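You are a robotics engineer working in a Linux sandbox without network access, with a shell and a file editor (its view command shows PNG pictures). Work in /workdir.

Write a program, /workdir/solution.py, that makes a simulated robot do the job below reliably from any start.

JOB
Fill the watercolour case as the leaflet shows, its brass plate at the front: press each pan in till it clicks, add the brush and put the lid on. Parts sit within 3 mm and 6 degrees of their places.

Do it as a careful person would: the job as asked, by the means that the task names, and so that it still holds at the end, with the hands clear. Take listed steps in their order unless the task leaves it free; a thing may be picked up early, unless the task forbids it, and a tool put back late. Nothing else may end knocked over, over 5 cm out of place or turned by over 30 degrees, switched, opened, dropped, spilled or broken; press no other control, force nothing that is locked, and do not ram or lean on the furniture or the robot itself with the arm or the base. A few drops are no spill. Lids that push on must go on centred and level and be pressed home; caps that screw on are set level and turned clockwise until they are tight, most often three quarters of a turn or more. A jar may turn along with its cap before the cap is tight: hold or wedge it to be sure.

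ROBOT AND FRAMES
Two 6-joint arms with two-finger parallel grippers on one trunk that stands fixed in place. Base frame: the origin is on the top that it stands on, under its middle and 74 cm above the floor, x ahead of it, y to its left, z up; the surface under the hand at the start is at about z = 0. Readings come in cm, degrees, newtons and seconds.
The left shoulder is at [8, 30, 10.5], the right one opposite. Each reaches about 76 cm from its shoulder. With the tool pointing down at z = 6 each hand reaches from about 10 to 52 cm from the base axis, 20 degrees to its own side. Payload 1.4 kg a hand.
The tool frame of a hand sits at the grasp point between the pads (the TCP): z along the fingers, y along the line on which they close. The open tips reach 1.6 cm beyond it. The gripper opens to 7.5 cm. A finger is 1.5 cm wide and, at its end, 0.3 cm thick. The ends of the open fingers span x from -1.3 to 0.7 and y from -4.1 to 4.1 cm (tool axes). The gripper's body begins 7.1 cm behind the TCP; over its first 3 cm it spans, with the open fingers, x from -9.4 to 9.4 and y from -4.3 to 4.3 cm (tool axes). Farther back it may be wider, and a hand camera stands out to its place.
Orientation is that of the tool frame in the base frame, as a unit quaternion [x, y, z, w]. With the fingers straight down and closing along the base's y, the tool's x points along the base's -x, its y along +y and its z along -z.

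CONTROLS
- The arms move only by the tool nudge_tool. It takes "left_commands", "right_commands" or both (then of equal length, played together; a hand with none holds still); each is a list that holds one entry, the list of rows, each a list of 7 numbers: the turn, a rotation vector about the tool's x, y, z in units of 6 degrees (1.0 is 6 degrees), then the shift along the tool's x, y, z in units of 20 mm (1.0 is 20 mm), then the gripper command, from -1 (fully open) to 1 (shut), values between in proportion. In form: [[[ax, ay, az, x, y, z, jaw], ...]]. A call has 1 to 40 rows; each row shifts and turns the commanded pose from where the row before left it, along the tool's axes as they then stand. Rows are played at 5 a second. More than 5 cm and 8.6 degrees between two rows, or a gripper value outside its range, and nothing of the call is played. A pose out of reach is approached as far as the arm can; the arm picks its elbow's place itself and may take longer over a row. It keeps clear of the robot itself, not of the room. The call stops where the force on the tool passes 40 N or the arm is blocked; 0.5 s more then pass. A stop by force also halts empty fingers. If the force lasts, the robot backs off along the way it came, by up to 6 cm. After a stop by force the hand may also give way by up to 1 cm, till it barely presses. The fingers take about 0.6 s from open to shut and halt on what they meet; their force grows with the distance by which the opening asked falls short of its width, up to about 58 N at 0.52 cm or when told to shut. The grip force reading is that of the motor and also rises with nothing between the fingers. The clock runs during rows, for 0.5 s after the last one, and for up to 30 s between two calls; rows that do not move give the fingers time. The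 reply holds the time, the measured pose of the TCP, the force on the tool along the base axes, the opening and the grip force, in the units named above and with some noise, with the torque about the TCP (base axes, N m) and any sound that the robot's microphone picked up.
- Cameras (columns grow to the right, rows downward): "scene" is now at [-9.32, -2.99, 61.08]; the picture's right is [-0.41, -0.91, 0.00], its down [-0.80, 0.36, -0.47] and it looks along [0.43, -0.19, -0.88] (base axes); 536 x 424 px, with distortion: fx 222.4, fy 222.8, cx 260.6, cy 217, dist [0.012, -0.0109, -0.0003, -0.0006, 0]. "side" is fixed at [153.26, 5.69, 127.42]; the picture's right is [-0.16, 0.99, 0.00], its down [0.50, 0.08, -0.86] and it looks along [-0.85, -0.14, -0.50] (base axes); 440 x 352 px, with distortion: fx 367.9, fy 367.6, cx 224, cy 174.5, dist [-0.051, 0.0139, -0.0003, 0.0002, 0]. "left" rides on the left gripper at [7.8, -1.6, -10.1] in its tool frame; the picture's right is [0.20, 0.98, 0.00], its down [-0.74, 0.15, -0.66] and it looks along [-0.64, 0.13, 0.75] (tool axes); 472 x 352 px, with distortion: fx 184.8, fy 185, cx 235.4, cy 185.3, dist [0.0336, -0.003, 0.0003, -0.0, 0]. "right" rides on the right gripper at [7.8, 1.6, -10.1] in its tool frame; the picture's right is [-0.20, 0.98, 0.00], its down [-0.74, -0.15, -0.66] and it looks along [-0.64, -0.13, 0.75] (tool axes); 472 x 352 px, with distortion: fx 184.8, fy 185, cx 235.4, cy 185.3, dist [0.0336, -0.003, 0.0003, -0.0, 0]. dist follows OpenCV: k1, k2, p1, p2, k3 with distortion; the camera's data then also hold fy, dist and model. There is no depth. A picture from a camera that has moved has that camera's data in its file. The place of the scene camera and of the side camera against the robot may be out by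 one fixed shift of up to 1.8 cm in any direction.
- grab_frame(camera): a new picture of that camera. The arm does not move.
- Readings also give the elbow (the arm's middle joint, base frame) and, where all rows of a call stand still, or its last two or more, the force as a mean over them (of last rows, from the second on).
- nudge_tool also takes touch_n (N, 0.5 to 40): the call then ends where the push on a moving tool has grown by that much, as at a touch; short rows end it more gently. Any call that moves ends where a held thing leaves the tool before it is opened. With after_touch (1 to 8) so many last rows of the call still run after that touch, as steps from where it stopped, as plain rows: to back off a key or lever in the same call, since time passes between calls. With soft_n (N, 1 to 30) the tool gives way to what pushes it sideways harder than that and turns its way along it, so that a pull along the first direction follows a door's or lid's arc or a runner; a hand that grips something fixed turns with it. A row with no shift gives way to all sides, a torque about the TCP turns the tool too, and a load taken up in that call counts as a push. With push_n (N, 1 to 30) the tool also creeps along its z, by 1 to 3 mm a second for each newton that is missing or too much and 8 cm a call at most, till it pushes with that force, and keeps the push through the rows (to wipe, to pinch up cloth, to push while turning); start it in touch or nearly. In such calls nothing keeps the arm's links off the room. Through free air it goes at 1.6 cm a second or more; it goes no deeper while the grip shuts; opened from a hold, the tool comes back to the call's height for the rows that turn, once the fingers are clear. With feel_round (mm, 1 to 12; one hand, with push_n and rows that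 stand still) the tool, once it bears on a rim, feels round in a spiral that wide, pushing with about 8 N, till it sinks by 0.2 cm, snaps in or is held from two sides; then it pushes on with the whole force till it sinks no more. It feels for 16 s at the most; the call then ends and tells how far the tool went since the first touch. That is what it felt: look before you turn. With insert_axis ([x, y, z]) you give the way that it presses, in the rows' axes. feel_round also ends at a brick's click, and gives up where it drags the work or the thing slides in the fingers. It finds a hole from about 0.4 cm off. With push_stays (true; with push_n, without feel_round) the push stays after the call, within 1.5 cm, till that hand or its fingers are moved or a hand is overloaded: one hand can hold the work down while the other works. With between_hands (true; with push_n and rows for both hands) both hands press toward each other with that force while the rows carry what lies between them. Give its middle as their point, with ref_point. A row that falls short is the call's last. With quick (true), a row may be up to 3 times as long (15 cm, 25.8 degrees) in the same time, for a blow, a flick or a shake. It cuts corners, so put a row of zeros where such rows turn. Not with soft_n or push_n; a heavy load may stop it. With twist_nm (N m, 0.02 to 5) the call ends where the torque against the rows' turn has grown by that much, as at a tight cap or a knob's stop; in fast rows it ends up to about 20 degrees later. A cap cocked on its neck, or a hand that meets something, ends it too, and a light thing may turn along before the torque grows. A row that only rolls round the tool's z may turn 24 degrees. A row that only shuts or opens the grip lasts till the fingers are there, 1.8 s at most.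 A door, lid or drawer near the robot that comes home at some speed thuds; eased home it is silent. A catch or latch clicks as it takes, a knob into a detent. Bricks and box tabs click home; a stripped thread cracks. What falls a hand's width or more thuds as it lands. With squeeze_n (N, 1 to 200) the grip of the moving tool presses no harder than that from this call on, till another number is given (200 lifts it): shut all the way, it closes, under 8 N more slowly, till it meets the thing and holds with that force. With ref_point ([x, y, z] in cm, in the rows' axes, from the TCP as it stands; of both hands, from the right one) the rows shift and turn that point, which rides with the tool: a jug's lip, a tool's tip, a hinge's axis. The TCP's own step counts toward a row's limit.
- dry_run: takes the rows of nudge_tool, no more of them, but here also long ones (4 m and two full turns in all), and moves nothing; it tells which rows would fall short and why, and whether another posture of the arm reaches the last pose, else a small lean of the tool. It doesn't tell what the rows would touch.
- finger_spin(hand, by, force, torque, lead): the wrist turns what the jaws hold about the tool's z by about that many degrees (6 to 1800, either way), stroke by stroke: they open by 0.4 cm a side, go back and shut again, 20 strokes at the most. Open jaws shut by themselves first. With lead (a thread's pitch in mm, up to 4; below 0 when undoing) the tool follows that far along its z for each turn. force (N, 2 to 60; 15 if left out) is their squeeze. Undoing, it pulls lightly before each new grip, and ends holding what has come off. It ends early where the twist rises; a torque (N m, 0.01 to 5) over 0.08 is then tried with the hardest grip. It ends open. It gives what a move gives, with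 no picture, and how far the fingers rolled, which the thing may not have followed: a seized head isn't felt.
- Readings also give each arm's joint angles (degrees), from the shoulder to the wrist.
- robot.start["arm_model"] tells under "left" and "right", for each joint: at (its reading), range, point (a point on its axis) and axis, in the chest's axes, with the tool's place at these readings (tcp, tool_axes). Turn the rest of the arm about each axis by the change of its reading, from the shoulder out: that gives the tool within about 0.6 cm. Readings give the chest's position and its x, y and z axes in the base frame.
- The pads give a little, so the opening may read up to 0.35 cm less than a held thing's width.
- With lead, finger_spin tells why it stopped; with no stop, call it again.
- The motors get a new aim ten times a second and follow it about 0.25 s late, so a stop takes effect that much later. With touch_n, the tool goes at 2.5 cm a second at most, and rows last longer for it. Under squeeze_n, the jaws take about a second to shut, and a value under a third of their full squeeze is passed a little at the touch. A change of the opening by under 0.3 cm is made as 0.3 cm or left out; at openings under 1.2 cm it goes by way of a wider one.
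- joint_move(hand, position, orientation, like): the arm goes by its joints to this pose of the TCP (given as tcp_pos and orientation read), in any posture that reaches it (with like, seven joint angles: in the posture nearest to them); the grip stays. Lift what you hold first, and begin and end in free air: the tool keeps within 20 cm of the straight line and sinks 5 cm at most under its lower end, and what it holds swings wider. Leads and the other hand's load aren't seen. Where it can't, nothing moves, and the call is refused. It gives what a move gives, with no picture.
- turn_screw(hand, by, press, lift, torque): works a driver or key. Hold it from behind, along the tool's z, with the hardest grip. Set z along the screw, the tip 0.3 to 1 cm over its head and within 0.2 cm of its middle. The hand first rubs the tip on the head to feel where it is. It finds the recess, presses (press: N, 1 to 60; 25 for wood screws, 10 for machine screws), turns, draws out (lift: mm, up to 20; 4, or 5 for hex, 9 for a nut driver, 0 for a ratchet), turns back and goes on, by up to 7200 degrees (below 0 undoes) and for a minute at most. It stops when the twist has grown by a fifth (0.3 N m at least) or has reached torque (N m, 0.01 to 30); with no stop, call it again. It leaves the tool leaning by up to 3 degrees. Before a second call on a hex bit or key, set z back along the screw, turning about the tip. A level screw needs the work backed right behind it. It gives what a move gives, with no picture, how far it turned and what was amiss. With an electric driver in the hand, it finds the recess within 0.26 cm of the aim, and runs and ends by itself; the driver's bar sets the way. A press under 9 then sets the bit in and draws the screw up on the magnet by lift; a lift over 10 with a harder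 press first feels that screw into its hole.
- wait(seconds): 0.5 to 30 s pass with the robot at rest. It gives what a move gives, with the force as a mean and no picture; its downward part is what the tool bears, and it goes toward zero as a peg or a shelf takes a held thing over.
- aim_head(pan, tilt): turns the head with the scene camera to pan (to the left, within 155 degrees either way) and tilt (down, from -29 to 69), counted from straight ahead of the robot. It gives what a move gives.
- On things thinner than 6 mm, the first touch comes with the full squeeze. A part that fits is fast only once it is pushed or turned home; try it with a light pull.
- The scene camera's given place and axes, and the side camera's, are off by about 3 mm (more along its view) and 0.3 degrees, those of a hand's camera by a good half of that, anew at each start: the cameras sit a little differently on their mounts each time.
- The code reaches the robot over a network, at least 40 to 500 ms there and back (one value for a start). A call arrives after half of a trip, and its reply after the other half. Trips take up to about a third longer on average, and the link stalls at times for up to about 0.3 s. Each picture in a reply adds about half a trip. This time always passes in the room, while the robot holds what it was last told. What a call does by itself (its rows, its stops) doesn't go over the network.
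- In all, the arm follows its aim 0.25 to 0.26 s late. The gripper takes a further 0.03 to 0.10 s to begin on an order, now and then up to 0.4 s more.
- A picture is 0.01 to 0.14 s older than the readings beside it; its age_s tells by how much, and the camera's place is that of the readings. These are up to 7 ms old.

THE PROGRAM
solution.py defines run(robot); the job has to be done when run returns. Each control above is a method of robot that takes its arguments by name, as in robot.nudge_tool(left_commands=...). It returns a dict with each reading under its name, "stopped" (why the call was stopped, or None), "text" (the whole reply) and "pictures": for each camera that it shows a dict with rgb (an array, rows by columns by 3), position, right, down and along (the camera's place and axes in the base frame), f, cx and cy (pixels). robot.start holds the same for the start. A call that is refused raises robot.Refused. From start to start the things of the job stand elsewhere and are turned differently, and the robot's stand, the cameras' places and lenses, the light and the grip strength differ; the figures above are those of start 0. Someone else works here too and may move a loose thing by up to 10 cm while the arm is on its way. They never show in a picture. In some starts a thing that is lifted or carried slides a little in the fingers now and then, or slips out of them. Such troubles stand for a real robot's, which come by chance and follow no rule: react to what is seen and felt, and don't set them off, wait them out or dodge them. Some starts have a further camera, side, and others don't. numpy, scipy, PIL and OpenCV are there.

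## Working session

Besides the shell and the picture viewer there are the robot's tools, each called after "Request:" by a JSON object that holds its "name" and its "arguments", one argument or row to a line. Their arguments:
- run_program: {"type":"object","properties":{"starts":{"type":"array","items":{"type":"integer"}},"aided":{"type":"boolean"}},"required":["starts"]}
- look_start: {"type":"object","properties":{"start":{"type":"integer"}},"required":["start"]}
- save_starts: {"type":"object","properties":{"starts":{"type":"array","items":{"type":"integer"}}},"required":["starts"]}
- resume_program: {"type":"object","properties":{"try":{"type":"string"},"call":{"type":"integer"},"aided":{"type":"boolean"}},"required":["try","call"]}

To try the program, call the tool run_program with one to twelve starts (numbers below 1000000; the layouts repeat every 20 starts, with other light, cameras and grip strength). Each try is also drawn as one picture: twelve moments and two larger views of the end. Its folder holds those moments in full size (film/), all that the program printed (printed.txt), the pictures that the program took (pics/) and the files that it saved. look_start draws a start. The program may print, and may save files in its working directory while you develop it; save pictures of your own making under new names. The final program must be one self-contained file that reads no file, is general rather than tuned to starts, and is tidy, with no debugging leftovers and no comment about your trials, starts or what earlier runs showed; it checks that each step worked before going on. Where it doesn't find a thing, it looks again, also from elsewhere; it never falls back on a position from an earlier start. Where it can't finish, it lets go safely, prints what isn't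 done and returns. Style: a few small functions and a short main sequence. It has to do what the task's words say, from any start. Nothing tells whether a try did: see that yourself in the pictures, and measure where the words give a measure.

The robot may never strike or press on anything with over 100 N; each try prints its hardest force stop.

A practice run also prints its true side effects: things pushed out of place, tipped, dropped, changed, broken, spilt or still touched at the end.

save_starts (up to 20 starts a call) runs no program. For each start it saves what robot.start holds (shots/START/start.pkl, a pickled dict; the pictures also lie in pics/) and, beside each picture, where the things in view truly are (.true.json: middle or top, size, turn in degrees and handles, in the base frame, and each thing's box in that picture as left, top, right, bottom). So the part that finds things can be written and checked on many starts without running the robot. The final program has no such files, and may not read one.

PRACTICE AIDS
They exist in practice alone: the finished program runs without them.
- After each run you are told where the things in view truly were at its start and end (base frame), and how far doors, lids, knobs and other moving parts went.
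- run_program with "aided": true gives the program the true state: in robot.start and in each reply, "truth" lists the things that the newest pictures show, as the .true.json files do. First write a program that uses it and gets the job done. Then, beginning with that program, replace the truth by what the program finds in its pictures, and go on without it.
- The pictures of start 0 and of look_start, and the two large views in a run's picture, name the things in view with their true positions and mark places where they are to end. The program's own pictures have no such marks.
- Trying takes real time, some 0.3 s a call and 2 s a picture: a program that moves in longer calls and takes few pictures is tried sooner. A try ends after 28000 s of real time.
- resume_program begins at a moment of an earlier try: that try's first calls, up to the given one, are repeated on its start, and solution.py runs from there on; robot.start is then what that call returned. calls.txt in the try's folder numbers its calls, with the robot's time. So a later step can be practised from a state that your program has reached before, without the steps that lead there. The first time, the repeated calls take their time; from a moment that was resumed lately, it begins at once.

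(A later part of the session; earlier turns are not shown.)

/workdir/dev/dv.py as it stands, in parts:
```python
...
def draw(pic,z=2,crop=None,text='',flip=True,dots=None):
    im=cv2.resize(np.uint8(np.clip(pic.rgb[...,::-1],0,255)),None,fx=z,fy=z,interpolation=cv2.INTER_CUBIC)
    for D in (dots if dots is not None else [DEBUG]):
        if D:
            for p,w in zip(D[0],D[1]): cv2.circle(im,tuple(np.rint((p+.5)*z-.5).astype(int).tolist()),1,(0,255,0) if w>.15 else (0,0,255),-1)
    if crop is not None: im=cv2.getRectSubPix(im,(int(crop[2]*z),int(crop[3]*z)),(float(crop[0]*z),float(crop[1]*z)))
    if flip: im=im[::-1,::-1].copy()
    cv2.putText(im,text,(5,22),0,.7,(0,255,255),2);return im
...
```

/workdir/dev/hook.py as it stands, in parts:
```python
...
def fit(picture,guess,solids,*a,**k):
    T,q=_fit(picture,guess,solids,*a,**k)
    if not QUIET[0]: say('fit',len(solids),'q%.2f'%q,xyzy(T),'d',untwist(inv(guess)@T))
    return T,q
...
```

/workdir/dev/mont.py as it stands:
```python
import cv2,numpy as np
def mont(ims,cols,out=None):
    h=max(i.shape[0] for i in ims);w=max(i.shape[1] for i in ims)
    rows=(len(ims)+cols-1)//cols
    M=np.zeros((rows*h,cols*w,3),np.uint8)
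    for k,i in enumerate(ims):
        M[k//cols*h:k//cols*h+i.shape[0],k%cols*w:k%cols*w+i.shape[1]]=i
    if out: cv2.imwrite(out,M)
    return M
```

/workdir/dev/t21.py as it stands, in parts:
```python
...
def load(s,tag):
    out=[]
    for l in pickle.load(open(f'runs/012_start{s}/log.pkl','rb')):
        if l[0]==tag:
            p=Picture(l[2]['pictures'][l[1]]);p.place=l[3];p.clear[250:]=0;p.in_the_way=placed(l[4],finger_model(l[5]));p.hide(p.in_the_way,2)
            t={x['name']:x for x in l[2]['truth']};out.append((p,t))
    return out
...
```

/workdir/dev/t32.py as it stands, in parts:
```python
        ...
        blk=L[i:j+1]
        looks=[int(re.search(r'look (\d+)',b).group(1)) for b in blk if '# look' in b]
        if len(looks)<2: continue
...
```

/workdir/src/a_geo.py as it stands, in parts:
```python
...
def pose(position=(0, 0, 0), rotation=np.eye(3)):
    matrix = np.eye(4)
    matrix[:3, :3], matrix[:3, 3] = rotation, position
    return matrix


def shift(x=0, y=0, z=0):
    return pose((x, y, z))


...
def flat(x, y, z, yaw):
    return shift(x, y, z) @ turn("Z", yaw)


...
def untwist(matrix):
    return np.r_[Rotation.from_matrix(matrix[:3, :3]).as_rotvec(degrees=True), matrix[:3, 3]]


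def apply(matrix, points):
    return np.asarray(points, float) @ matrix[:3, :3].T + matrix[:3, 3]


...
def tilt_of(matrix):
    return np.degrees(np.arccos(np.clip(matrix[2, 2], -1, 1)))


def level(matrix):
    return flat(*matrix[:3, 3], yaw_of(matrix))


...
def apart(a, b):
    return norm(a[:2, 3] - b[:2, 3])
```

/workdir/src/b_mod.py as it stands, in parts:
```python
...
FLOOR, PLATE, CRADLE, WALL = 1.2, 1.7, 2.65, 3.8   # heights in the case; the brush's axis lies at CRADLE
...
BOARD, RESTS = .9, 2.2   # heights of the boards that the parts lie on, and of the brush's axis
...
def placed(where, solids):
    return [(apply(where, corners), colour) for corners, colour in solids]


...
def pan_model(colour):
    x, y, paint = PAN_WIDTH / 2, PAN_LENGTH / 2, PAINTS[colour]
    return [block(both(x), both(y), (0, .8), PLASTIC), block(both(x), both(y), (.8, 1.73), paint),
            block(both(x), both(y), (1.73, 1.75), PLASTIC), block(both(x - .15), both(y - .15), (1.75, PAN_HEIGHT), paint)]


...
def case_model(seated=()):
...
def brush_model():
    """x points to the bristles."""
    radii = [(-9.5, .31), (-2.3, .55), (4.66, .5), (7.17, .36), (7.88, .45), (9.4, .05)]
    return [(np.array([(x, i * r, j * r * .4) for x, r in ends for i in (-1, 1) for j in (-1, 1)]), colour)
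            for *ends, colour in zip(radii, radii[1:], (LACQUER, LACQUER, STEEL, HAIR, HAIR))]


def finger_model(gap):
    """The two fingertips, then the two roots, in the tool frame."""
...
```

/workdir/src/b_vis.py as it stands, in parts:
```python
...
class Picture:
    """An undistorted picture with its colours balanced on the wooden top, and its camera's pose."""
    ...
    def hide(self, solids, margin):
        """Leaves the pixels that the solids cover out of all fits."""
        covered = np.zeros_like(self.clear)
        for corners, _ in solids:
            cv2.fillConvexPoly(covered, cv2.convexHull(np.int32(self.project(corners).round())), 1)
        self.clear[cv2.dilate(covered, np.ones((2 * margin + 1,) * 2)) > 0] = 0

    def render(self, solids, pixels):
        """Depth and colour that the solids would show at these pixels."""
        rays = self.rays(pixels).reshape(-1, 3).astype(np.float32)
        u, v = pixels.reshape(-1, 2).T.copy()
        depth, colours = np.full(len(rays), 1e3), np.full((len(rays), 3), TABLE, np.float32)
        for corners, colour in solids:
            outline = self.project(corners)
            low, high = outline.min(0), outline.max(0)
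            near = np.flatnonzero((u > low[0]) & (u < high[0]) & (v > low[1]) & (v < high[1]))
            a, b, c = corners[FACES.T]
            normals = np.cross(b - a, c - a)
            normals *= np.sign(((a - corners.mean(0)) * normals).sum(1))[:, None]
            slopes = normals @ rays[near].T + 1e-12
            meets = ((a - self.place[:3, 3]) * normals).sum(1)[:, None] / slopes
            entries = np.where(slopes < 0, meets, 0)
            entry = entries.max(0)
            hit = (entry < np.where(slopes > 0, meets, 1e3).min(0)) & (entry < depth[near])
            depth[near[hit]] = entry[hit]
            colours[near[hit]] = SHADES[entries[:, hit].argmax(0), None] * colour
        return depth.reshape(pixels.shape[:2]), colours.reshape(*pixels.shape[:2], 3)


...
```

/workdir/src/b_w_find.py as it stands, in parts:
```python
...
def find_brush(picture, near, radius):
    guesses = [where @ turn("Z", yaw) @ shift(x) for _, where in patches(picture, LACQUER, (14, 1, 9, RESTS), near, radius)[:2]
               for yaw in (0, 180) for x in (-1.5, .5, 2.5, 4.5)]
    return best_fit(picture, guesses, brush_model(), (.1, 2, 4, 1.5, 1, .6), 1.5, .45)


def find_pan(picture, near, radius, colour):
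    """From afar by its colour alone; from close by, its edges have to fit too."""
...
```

```bash
cd /workdir; cat > dev/t34.py <<'E'
import pickle,numpy as np
np.set_printoptions(precision=2,suppress=True,linewidth=200)
for run in ('017_start10','017_start12'):
  O=pickle.load(open(f'runs/{run}/ident.pkl','rb'))
  for j in (1,2):
    print(run,'joint',j)
    for n,c0,c1,q0,rec in O[:24]:
        print(n,'d%5.1f'%(c1-c0)[j],'lag0 %5.2f'%(c0-q0)[j],'moved %5.2f'%(rec[0][1]-q0)[j],'lags',np.array([(c1-q)[j] for t,q in rec]))
  break
E
python3 dev/t34.py
```

```text
017_start10 joint 1
1 d  0.6 lag0 -0.51 moved  0.10 lags [-0.01  0.11  0.01]
4 d  0.0 lag0  0.01 moved -0.14 lags [0.15 0.04]
8 d  0.0 lag0  0.04 moved -0.06 lags [0.11 0.11]
1 d  0.0 lag0  0.11 moved  0.08 lags [ 0.02 -0.03]
4 d  0.0 lag0 -0.03 moved -0.09 lags [0.06 0.04]
8 d -0.6 lag0  0.04 moved -0.09 lags [-0.47 -0.48 -0.42]
1 d  0.0 lag0 -0.42 moved -0.23 lags [-0.19 -0.17]
4 d -1.5 lag0 -0.17 moved -1.39 lags [-0.28 -0.28]
8 d  2.2 lag0 -0.28 moved  0.91 lags [1.01 1.01]
1 d  0.0 lag0  1.01 moved  0.49 lags [0.52 0.49]
4 d  1.0 lag0  0.49 moved  0.88 lags [0.61 0.61 0.65]
8 d -1.5 lag0  0.65 moved -0.48 lags [-0.36 -0.36]
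1 d  2.2 lag0 -0.36 moved  1.17 lags [0.67 0.66]
4 d -0.3 lag0  0.66 moved -0.07 lags [0.43 0.43]
8 d  0.0 lag0  0.43 moved  0.13 lags [0.3  0.32]
1 d -1.5 lag0  0.32 moved -0.54 lags [-0.64 -0.53 -0.52]
4 d -0.6 lag0 -0.52 moved -0.58 lags [-0.53 -0.54]
8 d  1.5 lag0 -0.54 moved  0.51 lags [0.45 0.48]
1 d -1.0 lag0  0.48 moved -0.06 lags [-0.46 -0.48]
4 d -0.3 lag0 -0.48 moved -0.28 lags [-0.5 -0.5]
8 d  1.5 lag0 -0.50 moved  0.48 lags [0.51 0.51 0.47]
1 d -1.0 lag0  0.47 moved -0.12 lags [-0.41 -0.43]
4 d  0.0 lag0 -0.43 moved -0.17 lags [-0.25 -0.27]
8 d -0.3 lag0 -0.27 moved -0.32 lags [-0.25 -0.18]
017_start10 joint 2
1 d  1.5 lag0  0.49 moved  1.52 lags [0.46 0.34 0.4 ]
4 d  2.2 lag0  0.40 moved  2.41 lags [0.18 0.28]
8 d -0.6 lag0  0.28 moved  0.06 lags [-0.38 -0.38]
1 d -1.5 lag0 -0.38 moved -1.01 lags [-0.87 -0.79]
4 d -1.5 lag0 -0.79 moved -1.56 lags [-0.73 -0.69]
8 d -1.0 lag0 -0.69 moved -1.23 lags [-0.47 -0.44 -0.42]
1 d  0.6 lag0 -0.42 moved  0.08 lags [0.1  0.06]
4 d -0.3 lag0  0.06 moved -0.09 lags [-0.16 -0.16]
8 d -1.5 lag0 -0.16 moved -0.50 lags [-1.16 -1.14]
1 d -1.0 lag0 -1.14 moved -1.32 lags [-0.82 -0.79]
4 d  1.5 lag0 -0.79 moved  0.46 lags [0.25 0.23 0.14]
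8 d -0.6 lag0  0.14 moved -0.16 lags [-0.3 -0.3]
1 d  0.0 lag0 -0.30 moved  0.06 lags [-0.36 -0.35]
4 d  0.6 lag0 -0.35 moved  0.09 lags [0.16 0.16]
8 d  0.0 lag0  0.16 moved -0.12 lags [0.28 0.26]
1 d  1.0 lag0  0.26 moved  0.79 lags [0.47 0.36 0.35]
4 d  0.0 lag0  0.35 moved -0.03 lags [0.38 0.36]
8 d  1.5 lag0  0.36 moved  1.42 lags [0.44 0.41]
1 d -1.5 lag0  0.41 moved -0.28 lags [-0.8  -0.78]
4 d  2.2 lag0 -0.78 moved  0.77 lags [0.65 0.63]
8 d -2.2 lag0  0.63 moved -0.90 lags [-0.67 -0.67 -0.58]
1 d  0.0 lag0 -0.58 moved -0.07 lags [-0.51 -0.49]
4 d -0.3 lag0 -0.49 moved -0.10 lags [-0.69 -0.65]
8 d  0.3 lag0 -0.65 moved  0.01 lags [-0.36 -0.41]
```

```bash
cd /workdir; cat > dev/t35.py <<'E'
import pickle,numpy as np
np.set_printoptions(precision=2,suppress=True,linewidth=200)
bins=[-4,-2,-1.3,-.8,-.5,-.2,.2,.5,.8,1.3,2,4]
for run in ('017_start10','017_start12'):
  O=pickle.load(open(f'runs/{run}/ident.pkl','rb'))
  for j in range(6):
    x=np.array([(c1-q0)[j] for n,c0,c1,q0,rec in O]);y=np.array([(c1-rec[1][1])[j] for n,c0,c1,q0,rec in O]);b=np.digitize(x,bins)
    print(run[4:],j,' '.join('%5.2f±%.2f'%(y[b==k].mean(),y[b==k].std()) if (b==k).sum()>1 else '    -     ' for k in range(1,len(bins))))
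E
python3 dev/t35.py
```

```text
start10 0 -0.01±0.20 -0.14±0.09 -0.20±0.05 -0.23±0.11 -0.08±0.11  0.06±0.12  0.23±0.10  0.28±0.07  0.28±0.08  0.25±0.11  0.28±0.13
start10 1 -0.34±0.31 -0.40±0.07 -0.56±0.15 -0.37±0.16 -0.17±0.11  0.09±0.16  0.31±0.09  0.47±0.12  0.73±0.26  1.03±0.42  0.96±0.49
start10 2 -1.22±0.61 -1.24±0.51 -1.16±0.50 -0.91±0.52 -0.30±0.09 -0.19±0.48  0.01±0.52  0.13±0.21  0.41±0.05  0.16±0.47  0.46±0.17
start10 3  0.08±0.18 -0.21±0.50 -0.03±0.34 -0.32±0.15 -0.05±0.25  0.12±0.25  0.24±0.19  0.60±0.41  0.44±0.35  0.60±0.46  0.92±0.49
start10 4 -0.37±0.09 -0.44±0.16 -0.32±0.06 -0.40±0.05 -0.21±0.10  0.06±0.10  0.24±0.11  0.32±0.10  0.44±0.10  0.31±0.06  0.45±0.14
start10 5 -0.24±0.14 -0.18±0.17 -0.09±0.11 -0.10±0.11 -0.25±0.17  0.07±0.12  0.26±0.11  0.48±0.09  0.46±0.12  0.56±0.25  0.45±0.17
start12 0 -0.14±0.08 -0.18±0.16 -0.26±0.10 -0.17±0.18 -0.16±0.07  0.07±0.11  0.33±0.12  0.28±0.09  0.30±0.09  0.36±0.17  0.35±0.19
start12 1 -0.83±0.34 -0.40±0.31 -0.40±0.18 -0.33±0.08 -0.16±0.17  0.07±0.15  0.35±0.12  0.53±0.11  0.75±0.30  1.08±0.43  1.42±0.35
start12 2 -1.56±0.81 -1.17±0.58 -1.51±0.56 -0.71±0.47 -0.45±0.47 -0.16±0.22 -0.08±0.33     -       0.03±0.38  0.11±0.35  0.04±0.02
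start12 3 -0.33±0.03 -0.07±0.45  0.05±0.50 -0.08±0.36 -0.27±0.11  0.07±0.17  0.36±0.35  0.58±0.37  0.75±0.35  0.54±0.34  1.01±0.57
start12 4 -0.30±0.09 -0.38±0.15 -0.26±0.08 -0.22±0.06 -0.09±0.10 -0.07±0.10  0.25±0.13  0.41±0.11  0.48±0.10  0.55±0.06  0.46±0.12
start12 5 -0.37±0.12 -0.25±0.09 -0.02±0.14 -0.31±0.11 -0.20±0.19  0.12±0.15  0.30±0.05  0.44±0.09  0.55±0.14  0.48±0.15  0.46±0.06
```

```bash
cd /workdir; cat > dev/t34.py <<'E'
import pickle,numpy as np
np.set_printoptions(precision=2,suppress=True,linewidth=200)
for run in ('017_start12',):
  O=pickle.load(open(f'runs/{run}/ident.pkl','rb'))
  for k,(n,c0,c1,q0,rec) in enumerate(O):
     if k%2==0 or 44<k<60: print(k,n,'q',rec[1][1][1:4].round(0),'d',(c1-c0)[1:4],'lag',(c1-rec[1][1])[1:4])
E
python3 dev/t34.py
```

```text
0 1 q [ -1. 111.  66.] d [ 0.6  1.5 -2.2] lag [ 0.46 -0.01 -0.3 ]
2 8 q [ -1. 113.  67.] d [ 0.  -0.6  0. ] lag [ 0.3  -0.49  0.25]
4 4 q [ -1. 110.  67.] d [ 0.  -1.5 -0.6] lag [ 0.27 -0.66 -0.41]
6 1 q [ -1. 109.  66.] d [0.  0.6 0. ] lag [-0.2  -0.2  -0.26]
8 8 q [ -1. 108.  65.] d [ 2.2 -1.5  0.3] lag [ 0.97 -0.99  0.11]
10 4 q [  0. 107.  66.] d [1.  1.5 0. ] lag [0.58 0.44 0.08]
12 1 q [  1. 107.  67.] d [2.2 0.  0. ] lag [ 0.9  -0.29  0.21]
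14 8 q [  1. 108.  68.] d [0. 0. 0.] lag [ 0.61 -0.03  0.48]
16 4 q [ -1. 109.  66.] d [-0.6  0.  -1.5] lag [-0.44 -0.08 -0.59]
18 1 q [ -0. 109.  66.] d [-1.  -1.5  1. ] lag [-0.32 -0.94  0.4 ]
20 8 q [  0. 109.  67.] d [ 1.5 -2.2 -0.6] lag [ 0.33 -0.44 -0.29]
22 4 q [  0. 109.  68.] d [ 0.  -0.3  0. ] lag [-0.33 -0.61  0.17]
24 1 q [ -0. 107.  67.] d [ 0.  -2.2  0. ] lag [-0.22 -0.6  -0.15]
26 8 q [ -1. 108.  68.] d [-2.2  0.   1.5] lag [-0.36  0.09  0.19]
28 4 q [ -0. 110.  69.] d [0.6 1.5 1. ] lag [0.74 0.24 0.21]
30 1 q [  2. 110.  69.] d [ 0.   0.  -0.3] lag [ 0.62 -0.06 -0.27]
32 8 q [  2. 112.  68.] d [-1.  -0.6 -1. ] lag [-0.42 -0.36 -0.31]
34 4 q [ -2. 112.  67.] d [-2.2  0.  -0.6] lag [-0.5  -0.27 -0.41]
36 1 q [ -0. 112.  68.] d [0.3 0.6 0. ] lag [0.53 0.01 0.03]
38 8 q [  0. 111.  68.] d [ 0.  -2.2  0. ] lag [ 0.24 -0.51  0.1 ]
40 4 q [ -3. 110.  68.] d [-1.5 -1.   0. ] lag [-0.83 -0.36 -0.34]
42 1 q [ -3. 107.  69.] d [-1.  -0.6  1.5] lag [-0.47 -0.46  0.19]
44 8 q [ -3. 109.  69.] d [-1.5 -0.3 -0.6] lag [-0.65 -0.12 -0.43]
45 1 q [43. 47. 82.] d [ 0.  -2.2  0.3] lag [ 0.78 -0.59  0.05]
46 4 q [43. 48. 82.] d [0.  1.5 0. ] lag [ 0.54  0.33 -0.27]
47 8 q [43. 49. 82.] d [1.  0.3 0.3] lag [ 1.07 -0.75  0.32]
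48 1 q [43. 49. 83.] d [-0.6  0.   1.5] lag [ 0.48 -0.52  0.46]
49 4 q [43. 50. 83.] d [-0.6  1.5 -1. ] lag [-0.11 -0.27 -0.15]
50 8 q [43. 50. 81.] d [ 0.   0.  -2.2] lag [-0.07 -0.43 -0.36]
51 1 q [43. 51. 79.] d [ 0.   0.6 -1.5] lag [-0.04 -0.67 -0.19]
52 4 q [42. 51. 78.] d [-1.  -1.  -1.5] lag [-0.41 -0.88 -0.16]
53 8 q [42. 51. 78.] d [0.  0.3 0.3] lag [-0.16 -0.9   0.15]
54 1 q [42. 50. 78.] d [ 0. -1.  0.] lag [ 0.04 -0.61  0.17]
55 4 q [41. 50. 80.] d [-2.2  1.   2.2] lag [-1.17 -0.11 -0.  ]
56 8 q [40. 53. 80.] d [0.  2.2 0.3] lag [-0.13 -0.52  0.49]
57 1 q [40. 52. 81.] d [ 0.3 -1.5  1. ] lag [ 0.24 -1.16  0.5 ]
58 4 q [40. 52. 81.] d [ 0.  -0.3  0.3] lag [ 0.29 -1.46  0.77]
59 8 q [39. 51. 80.] d [-1.   0.  -1.5] lag [-0.29 -0.97  0.23]
60 1 q [40. 50. 78.] d [ 2.2 -1.5 -2.2] lag [ 1.55 -1.32  0.02]
62 8 q [40. 52. 79.] d [ 0.  -0.3  0. ] lag [ 0.98 -1.39  0.78]
64 4 q [41. 51. 80.] d [ 1.5  0.  -0.6] lag [ 1.   -0.96  0.33]
66 1 q [43. 52. 81.] d [-1.5  1.5  0.3] lag [ 0.01 -1.48  1.05]
68 8 q [43. 50. 83.] d [-2.2  0.   2.2] lag [-0.18 -1.19  0.9 ]
70 4 q [43. 47. 83.] d [ 0.  -2.2 -1. ] lag [ 0.54 -0.93  0.17]
72 1 q [44. 49. 83.] d [1.5 1.5 2.2] lag [ 1.22 -0.79  0.81]
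74 8 q [44. 49. 84.] d [ 0.   1.5 -0.3] lag [ 0.31 -1.7   0.93]
76 4 q [43. 49. 83.] d [-0.6  0.3  0. ] lag [-0.09 -1.77  0.89]
78 1 q [44. 49. 81.] d [ 0.3 -1.5 -1.5] lag [ 1.49 -2.18  0.65]
80 8 q [44. 50. 83.] d [-0.6  1.5  1. ] lag [ 0.63 -1.58  1.15]
82 4 q [44. 49. 83.] d [-0.6 -1.  -1. ] lag [ 0.89 -2.38  0.6 ]
84 1 q [43. 50. 80.] d [-1.5  0.   0. ] lag [ 0.04 -2.13  1.1 ]
86 8 q [43. 51. 78.] d [0.  0.  0.3] lag [ 0.37 -2.08  1.06]
88 4 q [41. 52. 80.] d [1.5 0.  0. ] lag [ 1.61 -2.26  1.42]
```

```bash
cd /workdir; grep -A70 '> add_brush' runs/015_start4/trace.txt | grep -v 'miss' | cut -c1-140 | head -64; cat dev/e10.py
```

```text
# > add_brush 13
  # > take_brush 13
14 t24.9 right n4  p[32.77, -57.19, 11.47] F[-3.6, 4.4, -1.7] g3.5 ["right joints allow a turn about the tool's z of: [120.0, -120.0]"]
    # look 15 right [32.95 -57.38 11.78 | 134.3 t177.8] off [ 1.15 -0.9   0.48 -1.08  2.73  0.29]
    # find_brush  [33.12 -57.27 2.53 | 0.9 t0.6]
16 t26.9 right n5  p[25.81, -51.72, 10.29] F[0.4, -0.7, 0.9] g3.5 ["right joints allow a turn about the tool's z of: [150.0, -90.0]"]
    # find_case  [28.92 -17.02 0.01 | -87.0 t0.0]
18 t30.2 right n4  p[32.77, -57.13, 7.48] F[-0.9, -0.3, 0.3] g3.5 ["right joints allow a turn about the tool's z of: [170.0, -70.0]"]
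    # look 19 right [33.01 -57.36 7.93 | -179.2 t179.8] off [ 1.15 -0.9   0.48 -1.08  2.73  0.29]
    # fit 5 q0.88 [33.12 -57.16 2.68 | 0.8 t0.2] d [ 0.    0.39 -0.12  0.01  0.11  0.15]
20 t31.3 right n2  p[33.09, -56.83, 5.82] F[-1.8, 1.6, 0.2] g3.5 ["right joints allow a turn about the tool's z of: [160.0, -70.0]"]
    # look 21 right [33.34 -57.06 6.26 | -179.2 t180.0] off [ 1.15 -0.9   0.48 -1.08  2.73  0.29]
    # fit 5 q0.85 [33.19 -57.11 2.70 | 0.6 t0.3] d [ 0.    0.57 -0.2   0.07  0.05  0.02]
22 t32.3 right n1  p[32.86, -56.91, 4.78] F[-1.4, 1.6, -0.1] g3.5 ["right joints allow a turn about the tool's z of: [160.0, -70.0]"]
    # look 23 right [33.11 -57.15 5.22 | -179.5 t179.9] off [ 1.15 -0.9   0.48 -1.08  2.73  0.29]
    # fit 5 q0.76 [33.10 -57.25 2.67 | 0.3 t0.7] d [-0.    0.38 -0.26 -0.08 -0.14 -0.03]
24 t33.5 right n2  p[32.86, -56.98, 3.19] F[1.8, -0.1, 1.8] g3.5 ["right joints allow a turn about the tool's z of: [160.0, -70.0]"]
25 t35.6 right n1 {'squeeze_n': 25} p[32.84, -56.93, 3.09] F[-1.1, 1.4, 0.8] g1.01 ["right joints allow a turn about the tool's z of: [160.0
26 t37.0 right n4  p[32.97, -56.91, 7.23] F[-3.0, 2.8, -1.9] g1.01 ["right joints allow a turn about the tool's z of: [160.0, -70.0]"]
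27 t41.0 right n17  p[28.6, -16.62, 6.95] F[1.6, 0.0, 2.0] g1.01 ["right joints allow a turn about the tool's z of: [0.0, -240.0]"]
  # look 28 right [28.88 -16.81 6.93 | 93.1 t179.2] off [ 1.15 -0.9   0.48 -1.08  2.73  0.29]
  # fit 5 q0.85 [28.84 -16.61 6.03 | -87.0 t0.5] d [-0.   -0.16  0.04 -0.22  0.03 -0.03]
  # fit 15 q0.90 [29.30 -16.88 -0.15 | -89.5 t0.4] d [-0.32 -0.31 -2.42 -0.12  0.38 -0.15]
29 t42.2 right n2  p[29.02, -17.06, 4.51] F[-1.3, 0.2, 0.0] g1.01 ["right joints allow a turn about the tool's z of: [0.0, -240.0]"]
  # look 30 right [29.46 -17.16 4.59 | 91.2 t179.1] off [ 1.16 -0.76  0.13 -1.11  2.65  0.16]
  # fit 5 q0.91 [29.42 -16.82 3.64 | -88.8 t1.0] d [-0.   -0.36  0.17 -0.14  0.01 -0.05]
  # fit 15 q0.86 [29.54 -16.84 -0.03 | -89.5 t0.2] d [ 0.23 -0.   -0.17  0.08  0.07  0.02]
31 t43.2 right n1  p[29.18, -17.05, 4.33] F[2.1, 1.3, 0.0] g1.01 ["right joints allow a turn about the tool's z of: [0.0, -240.0]"]
32 t44.0 right n1  p[29.16, -17.09, 4.29] F[1.7, 1.3, 1.1] g1.01 ["right joints allow a turn about the tool's z of: [0.0, -240.0]"]
33 t45.4 right n4  p[29.08, -17.11, 3.49] F[0.4, 0.2, 3.3] g1.01 ["right joints allow a turn about the tool's z of: [0.0, -240.0]"]
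34 t46.3 right n1  p[29.06, -17.09, 3.48] F[0.3, 0.5, 2.4] g1.91 ["right joints allow a turn about the tool's z of: [0.0, -240.0]"]
35 t47.7 right n4  p[29.33, -17.07, 7.95] F[0.3, 0.1, -1.6] g1.91 ["right joints allow a turn about the tool's z of: [0.0, -240.0]"]
36 t51.1 right n14  p[26.8, -16.81, 8.18] F[-0.7, 0.9, 0.9] g1.91 ["right joints allow a turn about the tool's z of: [90.0, -150.0]"]
  # look 37 right [27.25 -16.86 8.25 | -179.4 t179.8] off [ 1.16 -0.75  0.1  -1.08  2.58  0.04]
  # fit 15 q0.78 [29.16 -16.68 0.07 | -89.0 t0.2] d [-0.07  0.31  0.32 -0.15 -0.36  0.08]
# case ([28.8, -16.5, 1.9], -87.0, 0) brush ([28.9, -16.9, 2.7], -177.0, 90)
# > add_lid 37
38 t54.5 right n13  p[25.84, -51.79, 10.46] F[-2.6, 1.2, -1.4] g1.91 ["right joints allow a turn about the tool's z of: [150.0, -90.0]"]
  # find_case  [28.92 -17.03 -0.01 | -87.2 t0.2]
40 t57.9 right n5  p[27.98, -39.98, 11.47] F[2.1, -2.6, 2.0] g5.01 ["right joints allow a turn about the tool's z of: [120.0, -120.0]"]
  # look 41 right [28.22 -40.39 11.58 | 155.0 t179.5] off [ 1.17 -0.65  0.08 -1.09  2.64  0.08]
  # find_lid  [32.38 -44.82 1.05 | -179.1 t1.2]
42 t60.7 right n4  p[32.07, -44.45, 8.34] F[-2.6, 2.4, -2.1] g5.01 ["right joints allow a turn about the tool's z of: [110.0, -140.0]"]
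  # look 43 right [32.34 -44.80 8.48 | 135.8 t179.8] off [ 1.17 -0.65  0.08 -1.09  2.64  0.08]
  # fit 12 q0.94 [32.63 -44.77 1.10 | -179.4 t1.0] d [-0.07  0.17 -0.29 -0.25 -0.04  0.06]
44 t61.8 right n2  p[32.34, -44.43, 6.48] F[0.5, -0.2, 1.8] g5.01 ["right joints allow a turn about the tool's z of: [100.0, -140.0]"]
  # look 45 right [32.74 -44.79 6.54 | 135.9 t179.8] off [ 1.17 -0.33 -0.14 -1.11  2.45 -0.06]
  # fit 12 q0.93 [32.86 -44.63 1.03 | -178.9 t0.9] d [ 0.09  0.1   0.35 -0.12 -0.12  0.  ]
46 t63.2 right n3  p[32.52, -44.2, 3.8] F[-0.2, -1.3, 2.2] g5.01 ["right joints allow a turn about the tool's z of: [100.0, -140.0]"]
47 t64.6 right n1 {'squeeze_n': 50} p[32.48, -44.22, 3.79] F[-1.2, 0.4, 2.3] g2.88 ["right joints allow a turn about the tool's z of: [100.0
48 t65.8 right n3  p[32.51, -44.24, 7.37] F[-0.3, 0.3, -5.3] g2.88 ["right joints allow a turn about the tool's z of: [100.0, -140.0]"]
  # look 49 right [32.96 -44.56 7.39 | 136.0 t179.0] off [ 1.16 -0.18 -0.2  -1.11  2.28 -0.05]
  # fit 12 q0.91 [32.92 -44.56 4.55 | -179.0 t0.9] d [-0.08 -0.14 -0.04 -0.03 -0.03 -0.01]
50 t69.6 right n15  p[28.25, -17.12, 9.02] F[0.7, 0.1, -3.6] g2.88 ["right joints allow a turn about the tool's z of: [140.0, -100.0]"]
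  # look 51 right [28.82 -16.93 9.11 | -132.2 t179.8] off [ 1.16 -0.18 -0.2  -1.11  2.28 -0.05]
  # fit 12 q0.79 [28.79 -16.93 6.28 | -87.1 t0.3] d [ 0.04  0.09 -0.02  0.01  0.01  0.01]
  # fit 15 q0.74 [28.99 -16.68 0.00 | -89.0 t0.6] d [-0.6   0.13 -1.78 -0.35  0.09  0.  ]
52 t70.8 right n2  p[28.55, -16.92, 7.64] F[-1.1, 0.0, 0.2] g2.88 ["right joints allow a turn about the tool's z of: [140.0, -110.0]"]
  # look 53 right [29.22 -16.71 7.74 | -133.9 t179.8] off [ 1.17 -0.18 -0.27 -1.24  2.42 -0.03]
  # fit 12 q0.78 [29.19 -16.71 4.92 | -88.9 t0.4] d [ 0.09  0.08  0.01  0.   -0.    0.01]
  # fit 15 q0.73 [29.28 -16.65 0.02 | -89.3 t0.3] d [ 0.17  0.16 -0.37 -0.02  0.16 -0.  ]
54 t71.8 right n1  p[28.75, -16.93, 6.86] F[0.5, 0.9, -1.6] g2.88 ["right joints allow a turn about the tool's z of: [140.0, -110.0]"]
55 t72.6 right n1  p[28.66, -16.84, 6.83] F[4.1, 2.9, -1.1] g2.88 ["right joints allow a turn about the tool's z of: [140.0, -110.0]"]
56 t73.6 right n1  p[28.54, -16.86, 7.06] F[1.1, 0.8, -3.4] g2.88 ["right joints allow a turn about the tool's z of: [140.0, -110.0]"]
def experiment(robot):
    b=Bench(robot);attempt(get_bearings,b);say('head',b.head_error,'case',xyzy(b.case),tru('watercolour case'),'lid',xyzy(b.lid),tru('lid'),'brush',xyzy(b.brush),tru('brush'))
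    attempt(ready_case,b);say('case',xyzy(b.case),tru('watercolour case'))
    attempt(add_brush,b);say('case',tru('watercolour case'),'brush',tru('brush'))
    attempt(add_lid,b);say('case',tru('watercolour case'),'lid',tru('lid'))
    b.right.rest()
```

```bash
cd /workdir/dev; cat > t36.py <<'E'
from dv import *
def load(run,n):
    d=pickle.load(open(f'/workdir/runs/{run}/log/{n}.pkl','rb'));p=Picture(d['data']);p.place=d['place'];p.in_the_way=placed(d['tool'],finger_model(d['width']));p.clear[250:]=0;p.hide(p.in_the_way,2);return p,d
if __name__=='__main__':
  ims=[]
  for n in (23,30,37,53):
    p,d=load('015_start4',n);ims.append(draw(p,1.5,text=str(n),dots=[]))
  cv2.imwrite('/tmp/a.png',np.vstack([np.hstack(ims[:2]),np.hstack(ims[2:])]))
E
python3 t36.py
```

```text
(no output)
```

View /tmp/a.png

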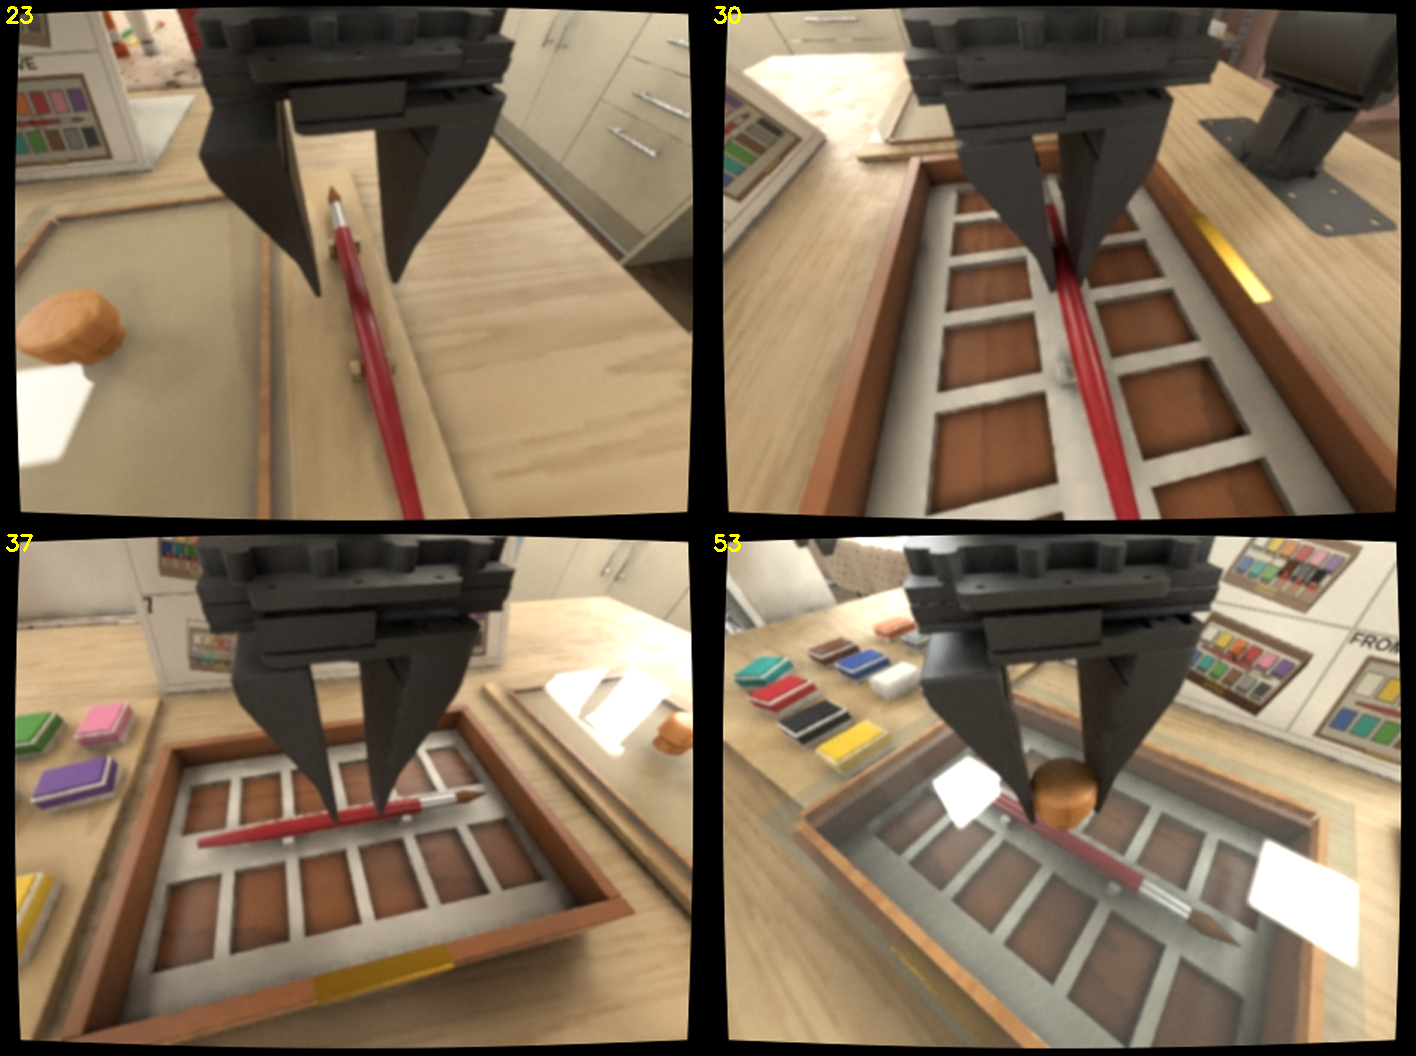

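```bash
cd /workdir/dev; cat > t37.py <<'E'
from t36 import *
import re
for run in ('015_start4','015_start5','015_start12'):
    L=open(f'/workdir/runs/{run}/trace.txt').read();n=re.findall(r'look (\d+)',L[:L.index('> add_lid')])[-1]
    p,d=load(run,n);case,q=fit(p,d['case'],case_model(),(2,2,2,1,1,1),1)
    t=d['truth'];c=[v for k,v in t.items() if 'watercolour case'==k][0];b=[v for k,v in t.items() if 'brush' in k][0]
    print(run,n,'truth',apply(inv(flat(*c['centre'][:2],0,c['yaw'])),b['centre']),b['yaw']-c['yaw'])
    for x0 in (0,.8,-.5):
        B,q=fit(p,case@shift(x0,0,CRADLE),brush_model(),(.1,2,3,1,.5,.5),1,placed(case,case_model()))
        print('   ',untwist(inv(case)@B),round(q,2))
    n=re.findall(r'look (\d+) .*\n.*find_brush  \[',L)
    for k in n:
        p,d=load(run,k);b=[v for k,v in d['truth'].items() if 'brush' in k][0];B=find_brush(p,np.array(b['centre'][:2]),10);print('  view',k,B[:3,3],b['centre'],untwist(inv(B)@d['tool'])[3:])
E
python3 t37.py
```

```text
015_start4 37 truth [0.4  0.08 2.7 ] -90.0
    [ 0.   -0.64 -0.49  0.34  0.02  2.77] 0.93
    [ 0.   -0.61 -0.46  0.34  0.02  2.76] 0.93
    [ 0.   -0.69 -0.52  0.33  0.02  2.77] 0.93
  view 10 [ 32.94 -57.45   2.22] [32.8, -57.2, 2.2] [-4.34  7.14  9.43]
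  view 15 [ 33.12 -57.27   2.53] [32.8, -57.2, 2.2] [-0.07 -0.11  9.25]
015_start5 52 truth [ 0.4  -0.01  2.7 ] -90.0
    [ 0.   -0.81 -0.23  0.31 -0.08  2.83] 0.95
    [ 0.   -0.73 -0.19  0.32 -0.08  2.83] 0.95
    [ 0.   -0.87 -0.27  0.3  -0.08  2.83] 0.95
  view 10 [ 28.3  -61.59   2.83] [28.1, -61.5, 2.2] [0.44 4.11 8.98]
  view 28 [ 28.33 -61.67   2.66] [28.1, -61.5, 2.2] [0.22 0.29 8.83]
015_start12 65 truth [0.6  0.11 2.7 ] 270.0
    [ 0.   -0.89 -0.49  0.48  0.02  2.82] 0.93
    [ 0.   -0.8  -0.44  0.49  0.02  2.82] 0.93
    [ 0.   -0.85 -0.47  0.48  0.01  2.83] 0.89
  view 12 [ 34.07 -67.97   1.9 ] [35.3, -67.1, 2.2] [-3.21  6.59 10.2 ]
  view 41 [ 33.75 -67.55   2.15] [35.3, -67.1, 2.2] [-2.91  5.79  9.97]
```

```bash
cd /workdir; grep -A52 '> take_pan 65 white' runs/016_start2/trace.txt | grep -v miss | cut -c1-130 | tail -36; cd dev; cat > t38.py <<'E'
from t36 import *
import re
L=open('/workdir/runs/016_start2/trace.txt').read();L=L[L.index('> take_pan 65 white'):]
ims=[]
for n in re.findall(r'look (\d+)',L)[2:6]:
    p,d=load('016_start2',n);t=[v for k,v in d['truth'].items() if 'white' in k][0];print(n,t['centre'],t['yaw'],t['tilt'])
    if d['held'] is not None: T,q=fit(p,d['tool']@d['held'],pan_model('white'),(1,3,1,.3,.1,.3),.5,placed(d['case'],case_model(d['seated'])))
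    ims.append(draw(p,4,(236,160,150,120),text=str(n)))
cv2.imwrite('/tmp/a.png',np.vstack([np.hstack(ims[:2]),np.hstack(ims[2:])]))
E
python3 t38.py
```

```text
  # > take_pan 65 white [-0.17 0.00 2.59 | 180.0 t174.0]
66 t111.6 right n27  p[27.15, 8.05, 8.51] F[0.1, 1.1, 1.0] g5.81 
    # look 67 right [26.65 7.17 8.02 | -89.9 t173.1] off [ 0.6   1.85 -1.72  3.78  1.52  0.54]
    # find_pan white [26.24 7.70 0.98 | 92.1 t2.3]
68 t113.3 right n4  p[26.67, 8.38, 6.31] F[0.5, 0.1, 1.1] g5.81 
    # look 69 right [26.17 7.47 5.81 | -88.4 t174.0] off [ 0.61  1.91 -1.75  3.82  1.53  0.44]
    # fit 4 q0.68 [26.10 7.73 0.88 | 91.9 t2.4] d [ 0.18 -0.12 -0.3   0.04  0.14 -0.07]
70 t114.8 right n3  p[26.67, 8.41, 5.06] F[0.5, -0.2, 1.5] g5.81 
    # look 71 right [26.15 7.45 4.57 | -87.9 t174.0] off [ 0.63  1.89 -1.71  3.84  1.55  0.35]
    # fit 4 q0.59 [26.06 7.64 1.03 | 93.5 t15.3] d [  4.87 -12.01   2.11  -0.06   0.03   0.15]
72 t116.3 right n3  p[26.43, 8.42, 5.18] F[0.2, -0.9, -0.8] g5.81 
73 t117.6 right n3  p[26.62, 8.33, 5.33] F[0.2, 1.1, -1.5] g5.81 
74 t119.0 right n4  p[26.63, 8.43, 4.45] F[-1.1, 0.0, 0.9] g5.81 
75 t120.3 right n3  p[26.63, 8.48, 4.3] F[-0.6, 0.1, 1.3] g5.81 
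76 t121.5 right n3  p[26.59, 8.39, 4.02] F[1.1, 2.4, 1.3] g5.81 
77 t123.1 right n1 {'squeeze_n': 50} p[26.57, 8.39, 4.02] F[1.0, 1.1, 0.4] g4.32 
  # < take_pan [26.06 7.64 1.03 | 93.5 t15.3]
  # > press_pan_in 77 white 1
78 t124.9 right n6  p[26.61, 8.38, 8.83] F[-1.3, -3.4, -1.2] g4.32 
79 t127.4 right n9  p[39.08, -4.86, 7.83] F[2.8, 2.3, 0.9] g4.32 
    # look 80 right [38.31 -5.52 7.50 | -93.6 t179.7] off [ 0.63  1.89 -1.71  3.84  1.55  0.35]
    # fit 4 q0.67 [38.10 -5.82 4.77 | -93.3 t10.5] d [ 0.82  1.41  0.54  0.25 -0.18 -0.26]
    # fit 18 q0.93 [34.23 -15.38 -0.05 | -91.9 t0.4] d [-0.27 -0.25  0.49  0.29 -0.19 -0.05]
81 t129.2 right n4  p[38.9, -4.66, 6.24] F[-0.7, -1.5, 0.0] g4.32 
    # look 82 right [38.18 -5.31 5.99 | -92.9 t178.3] off [ 0.61  1.83 -1.79  3.75  1.57  0.58]
    # fit 4 q0.63 [37.90 -5.60 3.16 | -92.7 t10.1] d [ 0.1   0.42  0.09 -0.06 -0.02 -0.13]
    # fit 18 q0.92 [34.10 -15.19 -0.12 | -91.9 t0.1] d [ 0.04 -0.    0.27 -0.11 -0.15 -0.1 ]
83 t130.7 right n3  p[39.13, -4.4, 5.8] F[-2.6, -3.7, -0.9] g4.32 
84 t132.0 right n3  p[38.83, -4.65, 5.2] F[3.2, 1.0, -0.3] g4.32 
85 t133.0 right n2  p[39.01, -4.62, 4.57] F[1.3, 1.8, 3.9] g4.32 
86 t134.3 right n3  p[39.22, -5.08, 4.4] F[0.0, 2.0, 4.1] g4.32 
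87 t135.3 right n2  p[38.96, -5.17, 4.23] F[4.5, 5.6, 3.5] g4.32 
88 t136.4 right n2  p[38.66, -4.93, 4.24] F[-4.4, -5.0, 1.3] g4.32 
89 t137.6 right n3  p[38.65, -4.83, 4.15] F[-0.4, 0.4, 10.8] g4.32 
90 t139.1 right n4  p[38.67, -4.84, 4.1] F[0.0, 0.2, 14.8] g4.29 
91 t140.8 right n5  p[38.74, -4.95, 4.0] F[-2.9, -1.4, 17.3] g4.29 
71 [27.6, 7.1, 1.9] -89.0 0
80 [39.3, -5.8, 6.0] -95.0 6
82 [39.3, -5.8, 4.5] -95.0 7
95 [39.4, -5.8, 5.8] -95.0 12
```

View /tmp/a.png

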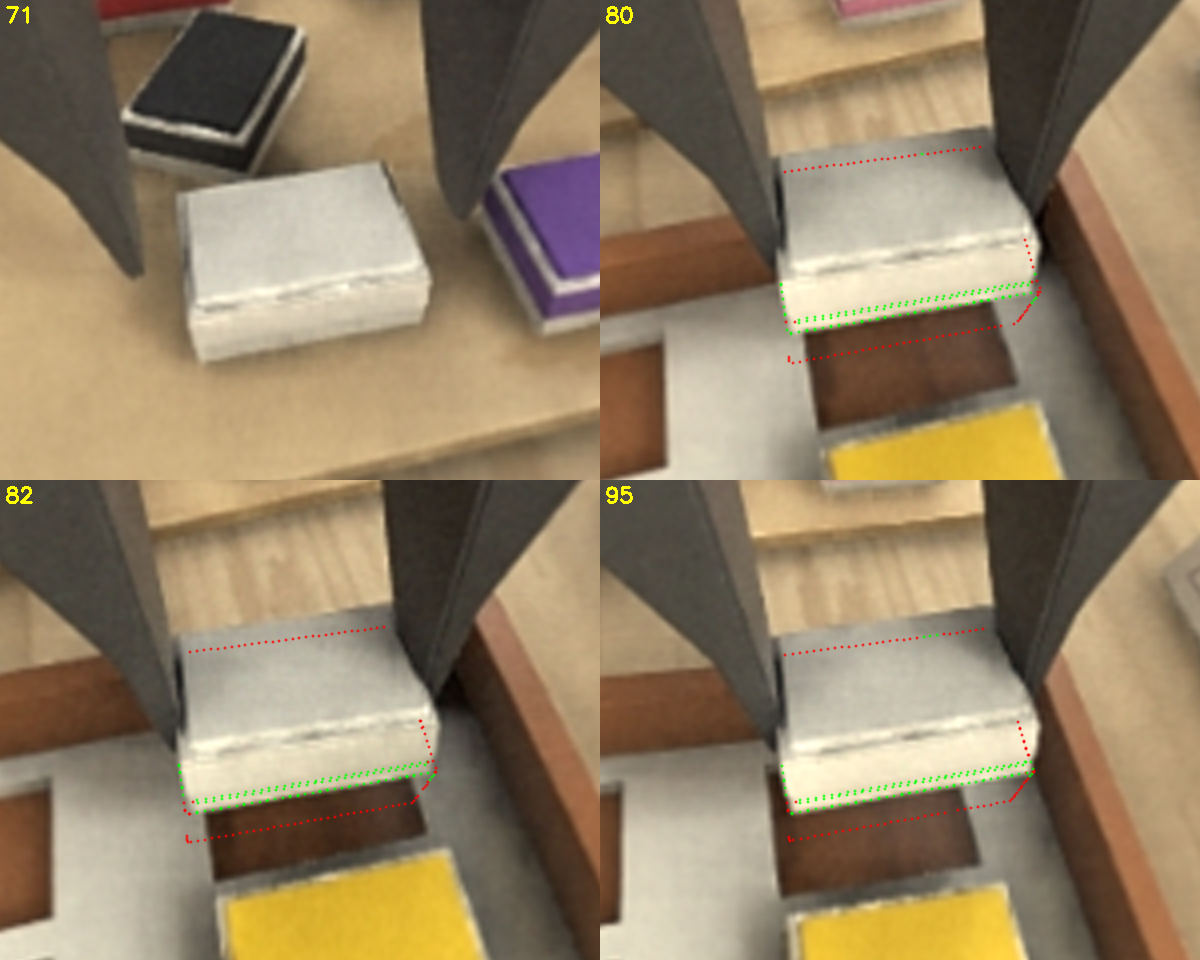

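```bash
cd /workdir/dev; cat > t39.py <<'E'
from t36 import *
import dv,re
def sets(runs):
  out=[]
  for run in runs:
    L=open(f'/workdir/runs/{run}/trace.txt').read().split('\n');mode=None
    for i,l in enumerate(L):
        m=re.search(r'> (take_pan|press_pan_in|put_pan_down|add_\w+) \d+ ?(\w*)',l)
        if m: mode,col=m.groups();k=0
        m=re.search(r'look (\d+) (\w+)',l)
        if m and mode in('take_pan','press_pan_in'):
            k+=1;out.append((run,int(m.group(1)),mode,col,k))
  return out
def tpose(t,z): return flat(*t['centre'][:2],z,t['yaw'])
def evaluate(S,playA,playB):
  R={}
  for run,n,mode,col,k in S:
    p,d=load(run,n);t=[v for kk,v in d['truth'].items() if kk.startswith(col+' w')][0]
    if mode=='take_pan':
        if k==1: pan=find_pan(p,p.place[:2,3]*0+d['tool'][:2,3],4,col)
        elif pan is not None:
            g=pan;pan,q=fit(p,level(pan),pan_model(col),playA)
            R.setdefault(('loose',col=='white'),[]).append([tilt_of(pan),abs(pan[2,3]-BOARD),apart(g,pan),q])
    else:
        ar=placed(d['case'],case_model(d['seated']));g=d['tool']@d['held']
        T,q=fit(p,g,pan_model(col),playB,.5,ar);p.hide(placed(T,pan_model(col)),2)
        C,_=fit(p,d['case'],case_model(d['seated']),(2,2,2,1,1,1),1)
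        rel=apply(inv(C)@T,[0,0,.95]);c=d['truth']['watercolour case'];e=rel-apply(inv(tpose(c,0)),t['centre'])
        R.setdefault(('held',col=='white'),[]).append([*e,tilt_of(inv(C)@T)-t['tilt'],q])
  for key,v in sorted(R.items()):
    v=np.array(v);print(key,len(v),'mean',v.mean(0),'med|.|',np.median(abs(v),0),'max',abs(v).max(0))
  return R
if __name__=='__main__':
  S=sets(['016_start10','016_start12','016_start16','016_start2'])
  evaluate(S,(3,3,4,.6,.6,.4),(1,3,1,.3,.1,.3))
E
time python3 t39.py
sed -i 's/colours\[near\[hit\]\] = SHADES\[entries\[:, hit\].argmax(0), None\] \* colour/colours[near[hit]] = np.maximum(SHADES[entries[:, hit].argmax(0), None], sum(colour) > 600) * colour/' ../src/b_vis.py; python3 t39.py
```

```text
('held', False) 78 mean [-0.04 -0.1  -0.06 -0.67  0.83] med|.| [0.05 0.1  0.07 1.38 0.83] max [0.33 0.24 0.33 3.54 0.93]
('held', True) 22 mean [ 0.02 -0.19 -0.09  1.    0.6 ] med|.| [0.15 0.16 0.12 1.06 0.63] max [0.42 0.4  0.52 9.14 0.77]
('loose', False) 86 mean [1.56 0.07 0.11 0.91] med|.| [1.49 0.07 0.09 0.91] max [2.52 0.25 0.32 0.97]
('loose', True) 14 mean [1.78 0.11 0.15 0.73] med|.| [1.62 0.1  0.15 0.72] max [5.33 0.32 0.34 0.85]
('held', False) 78 mean [-0.02 -0.1  -0.04 -0.67  0.82] med|.| [0.05 0.1  0.06 1.15 0.83] max [0.29 0.23 0.3  3.28 0.88]
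('held', True) 22 mean [-0.14 -0.16 -0.04  0.28  0.62] med|.| [0.15 0.15 0.2  1.65 0.61] max [0.46 0.26 0.29 3.4  0.86]
('loose', False) 86 mean [1.52 0.07 0.12 0.9 ] med|.| [1.47 0.06 0.09 0.9 ] max [2.61 0.26 0.36 0.93]
('loose', True) 14 mean [2.31 0.17 0.13 0.83] med|.| [2.56 0.18 0.14 0.83] max [3.77 0.37 0.27 0.96]
real	0m18.535s
user	0m27.435s
sys	0m0.456s
```

```bash
cd /workdir/dev; cat > t40.py <<'E'
from t39 import *
import t39
S=sets(['016_start10','016_start12','016_start16','016_start2'])
def squared(held):
    y=held[:3,1];want=np.array([0,np.sign(y[1]),0])
    out=pose(rotation=Rotation.from_rotvec(np.cross(y,want)).as_matrix())
    T=pose(held[:3,3]*[1,0,1],out[:3,:3]@held[:3,:3]);return T
_load=load
def load2(run,n):
    p,d=_load(run,n)
    if d['held'] is not None: d['held']=squared(d['held'])
    return p,d
t39.load=load2
for A,B in (((1,1,4,.6,.6,.3),(.3,3,.3,.3,.02,.3)),((.5,.5,4,.6,.6,.2),(.3,1.5,.3,.2,.05,.15))):
    print(A,B);evaluate(S,A,B)
E
python3 t40.py
```

```text
(1, 1, 4, 0.6, 0.6, 0.3) (0.3, 3, 0.3, 0.3, 0.02, 0.3)
('held', False) 78 mean [-0.02 -0.11 -0.05 -0.74  0.82] med|.| [0.05 0.11 0.06 1.12 0.82] max [0.3  0.23 0.3  3.14 0.93]
('held', True) 22 mean [-0.12 -0.17  0.    0.01  0.64] med|.| [0.11 0.14 0.19 1.52 0.66] max [0.45 0.28 0.32 3.22 0.85]
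('loose', False) 86 mean [1.02 0.07 0.12 0.9 ] med|.| [1.   0.07 0.09 0.9 ] max [1.74 0.25 0.39 0.93]
('loose', True) 14 mean [0.42 0.17 0.13 0.8 ] med|.| [0.4  0.17 0.13 0.76] max [1.05 0.36 0.33 0.9 ]
(0.5, 0.5, 4, 0.6, 0.6, 0.2) (0.3, 1.5, 0.3, 0.2, 0.05, 0.15)
('held', False) 78 mean [-0.03 -0.11 -0.05 -0.69  0.82] med|.| [0.05 0.11 0.06 1.09 0.83] max [0.3  0.22 0.31 3.86 0.88]
('held', True) 22 mean [-0.14 -0.17 -0.07  0.22  0.59] med|.| [0.14 0.16 0.12 1.11 0.57] max [0.42 0.3  0.33 2.83 0.82]
('loose', False) 86 mean [0.49 0.08 0.13 0.89] med|.| [0.48 0.07 0.09 0.9 ] max [0.85 0.25 0.43 0.93]
('loose', True) 14 mean [0.11 0.15 0.13 0.79] med|.| [0.11 0.16 0.12 0.76] max [0.26 0.34 0.33 0.9 ]
```

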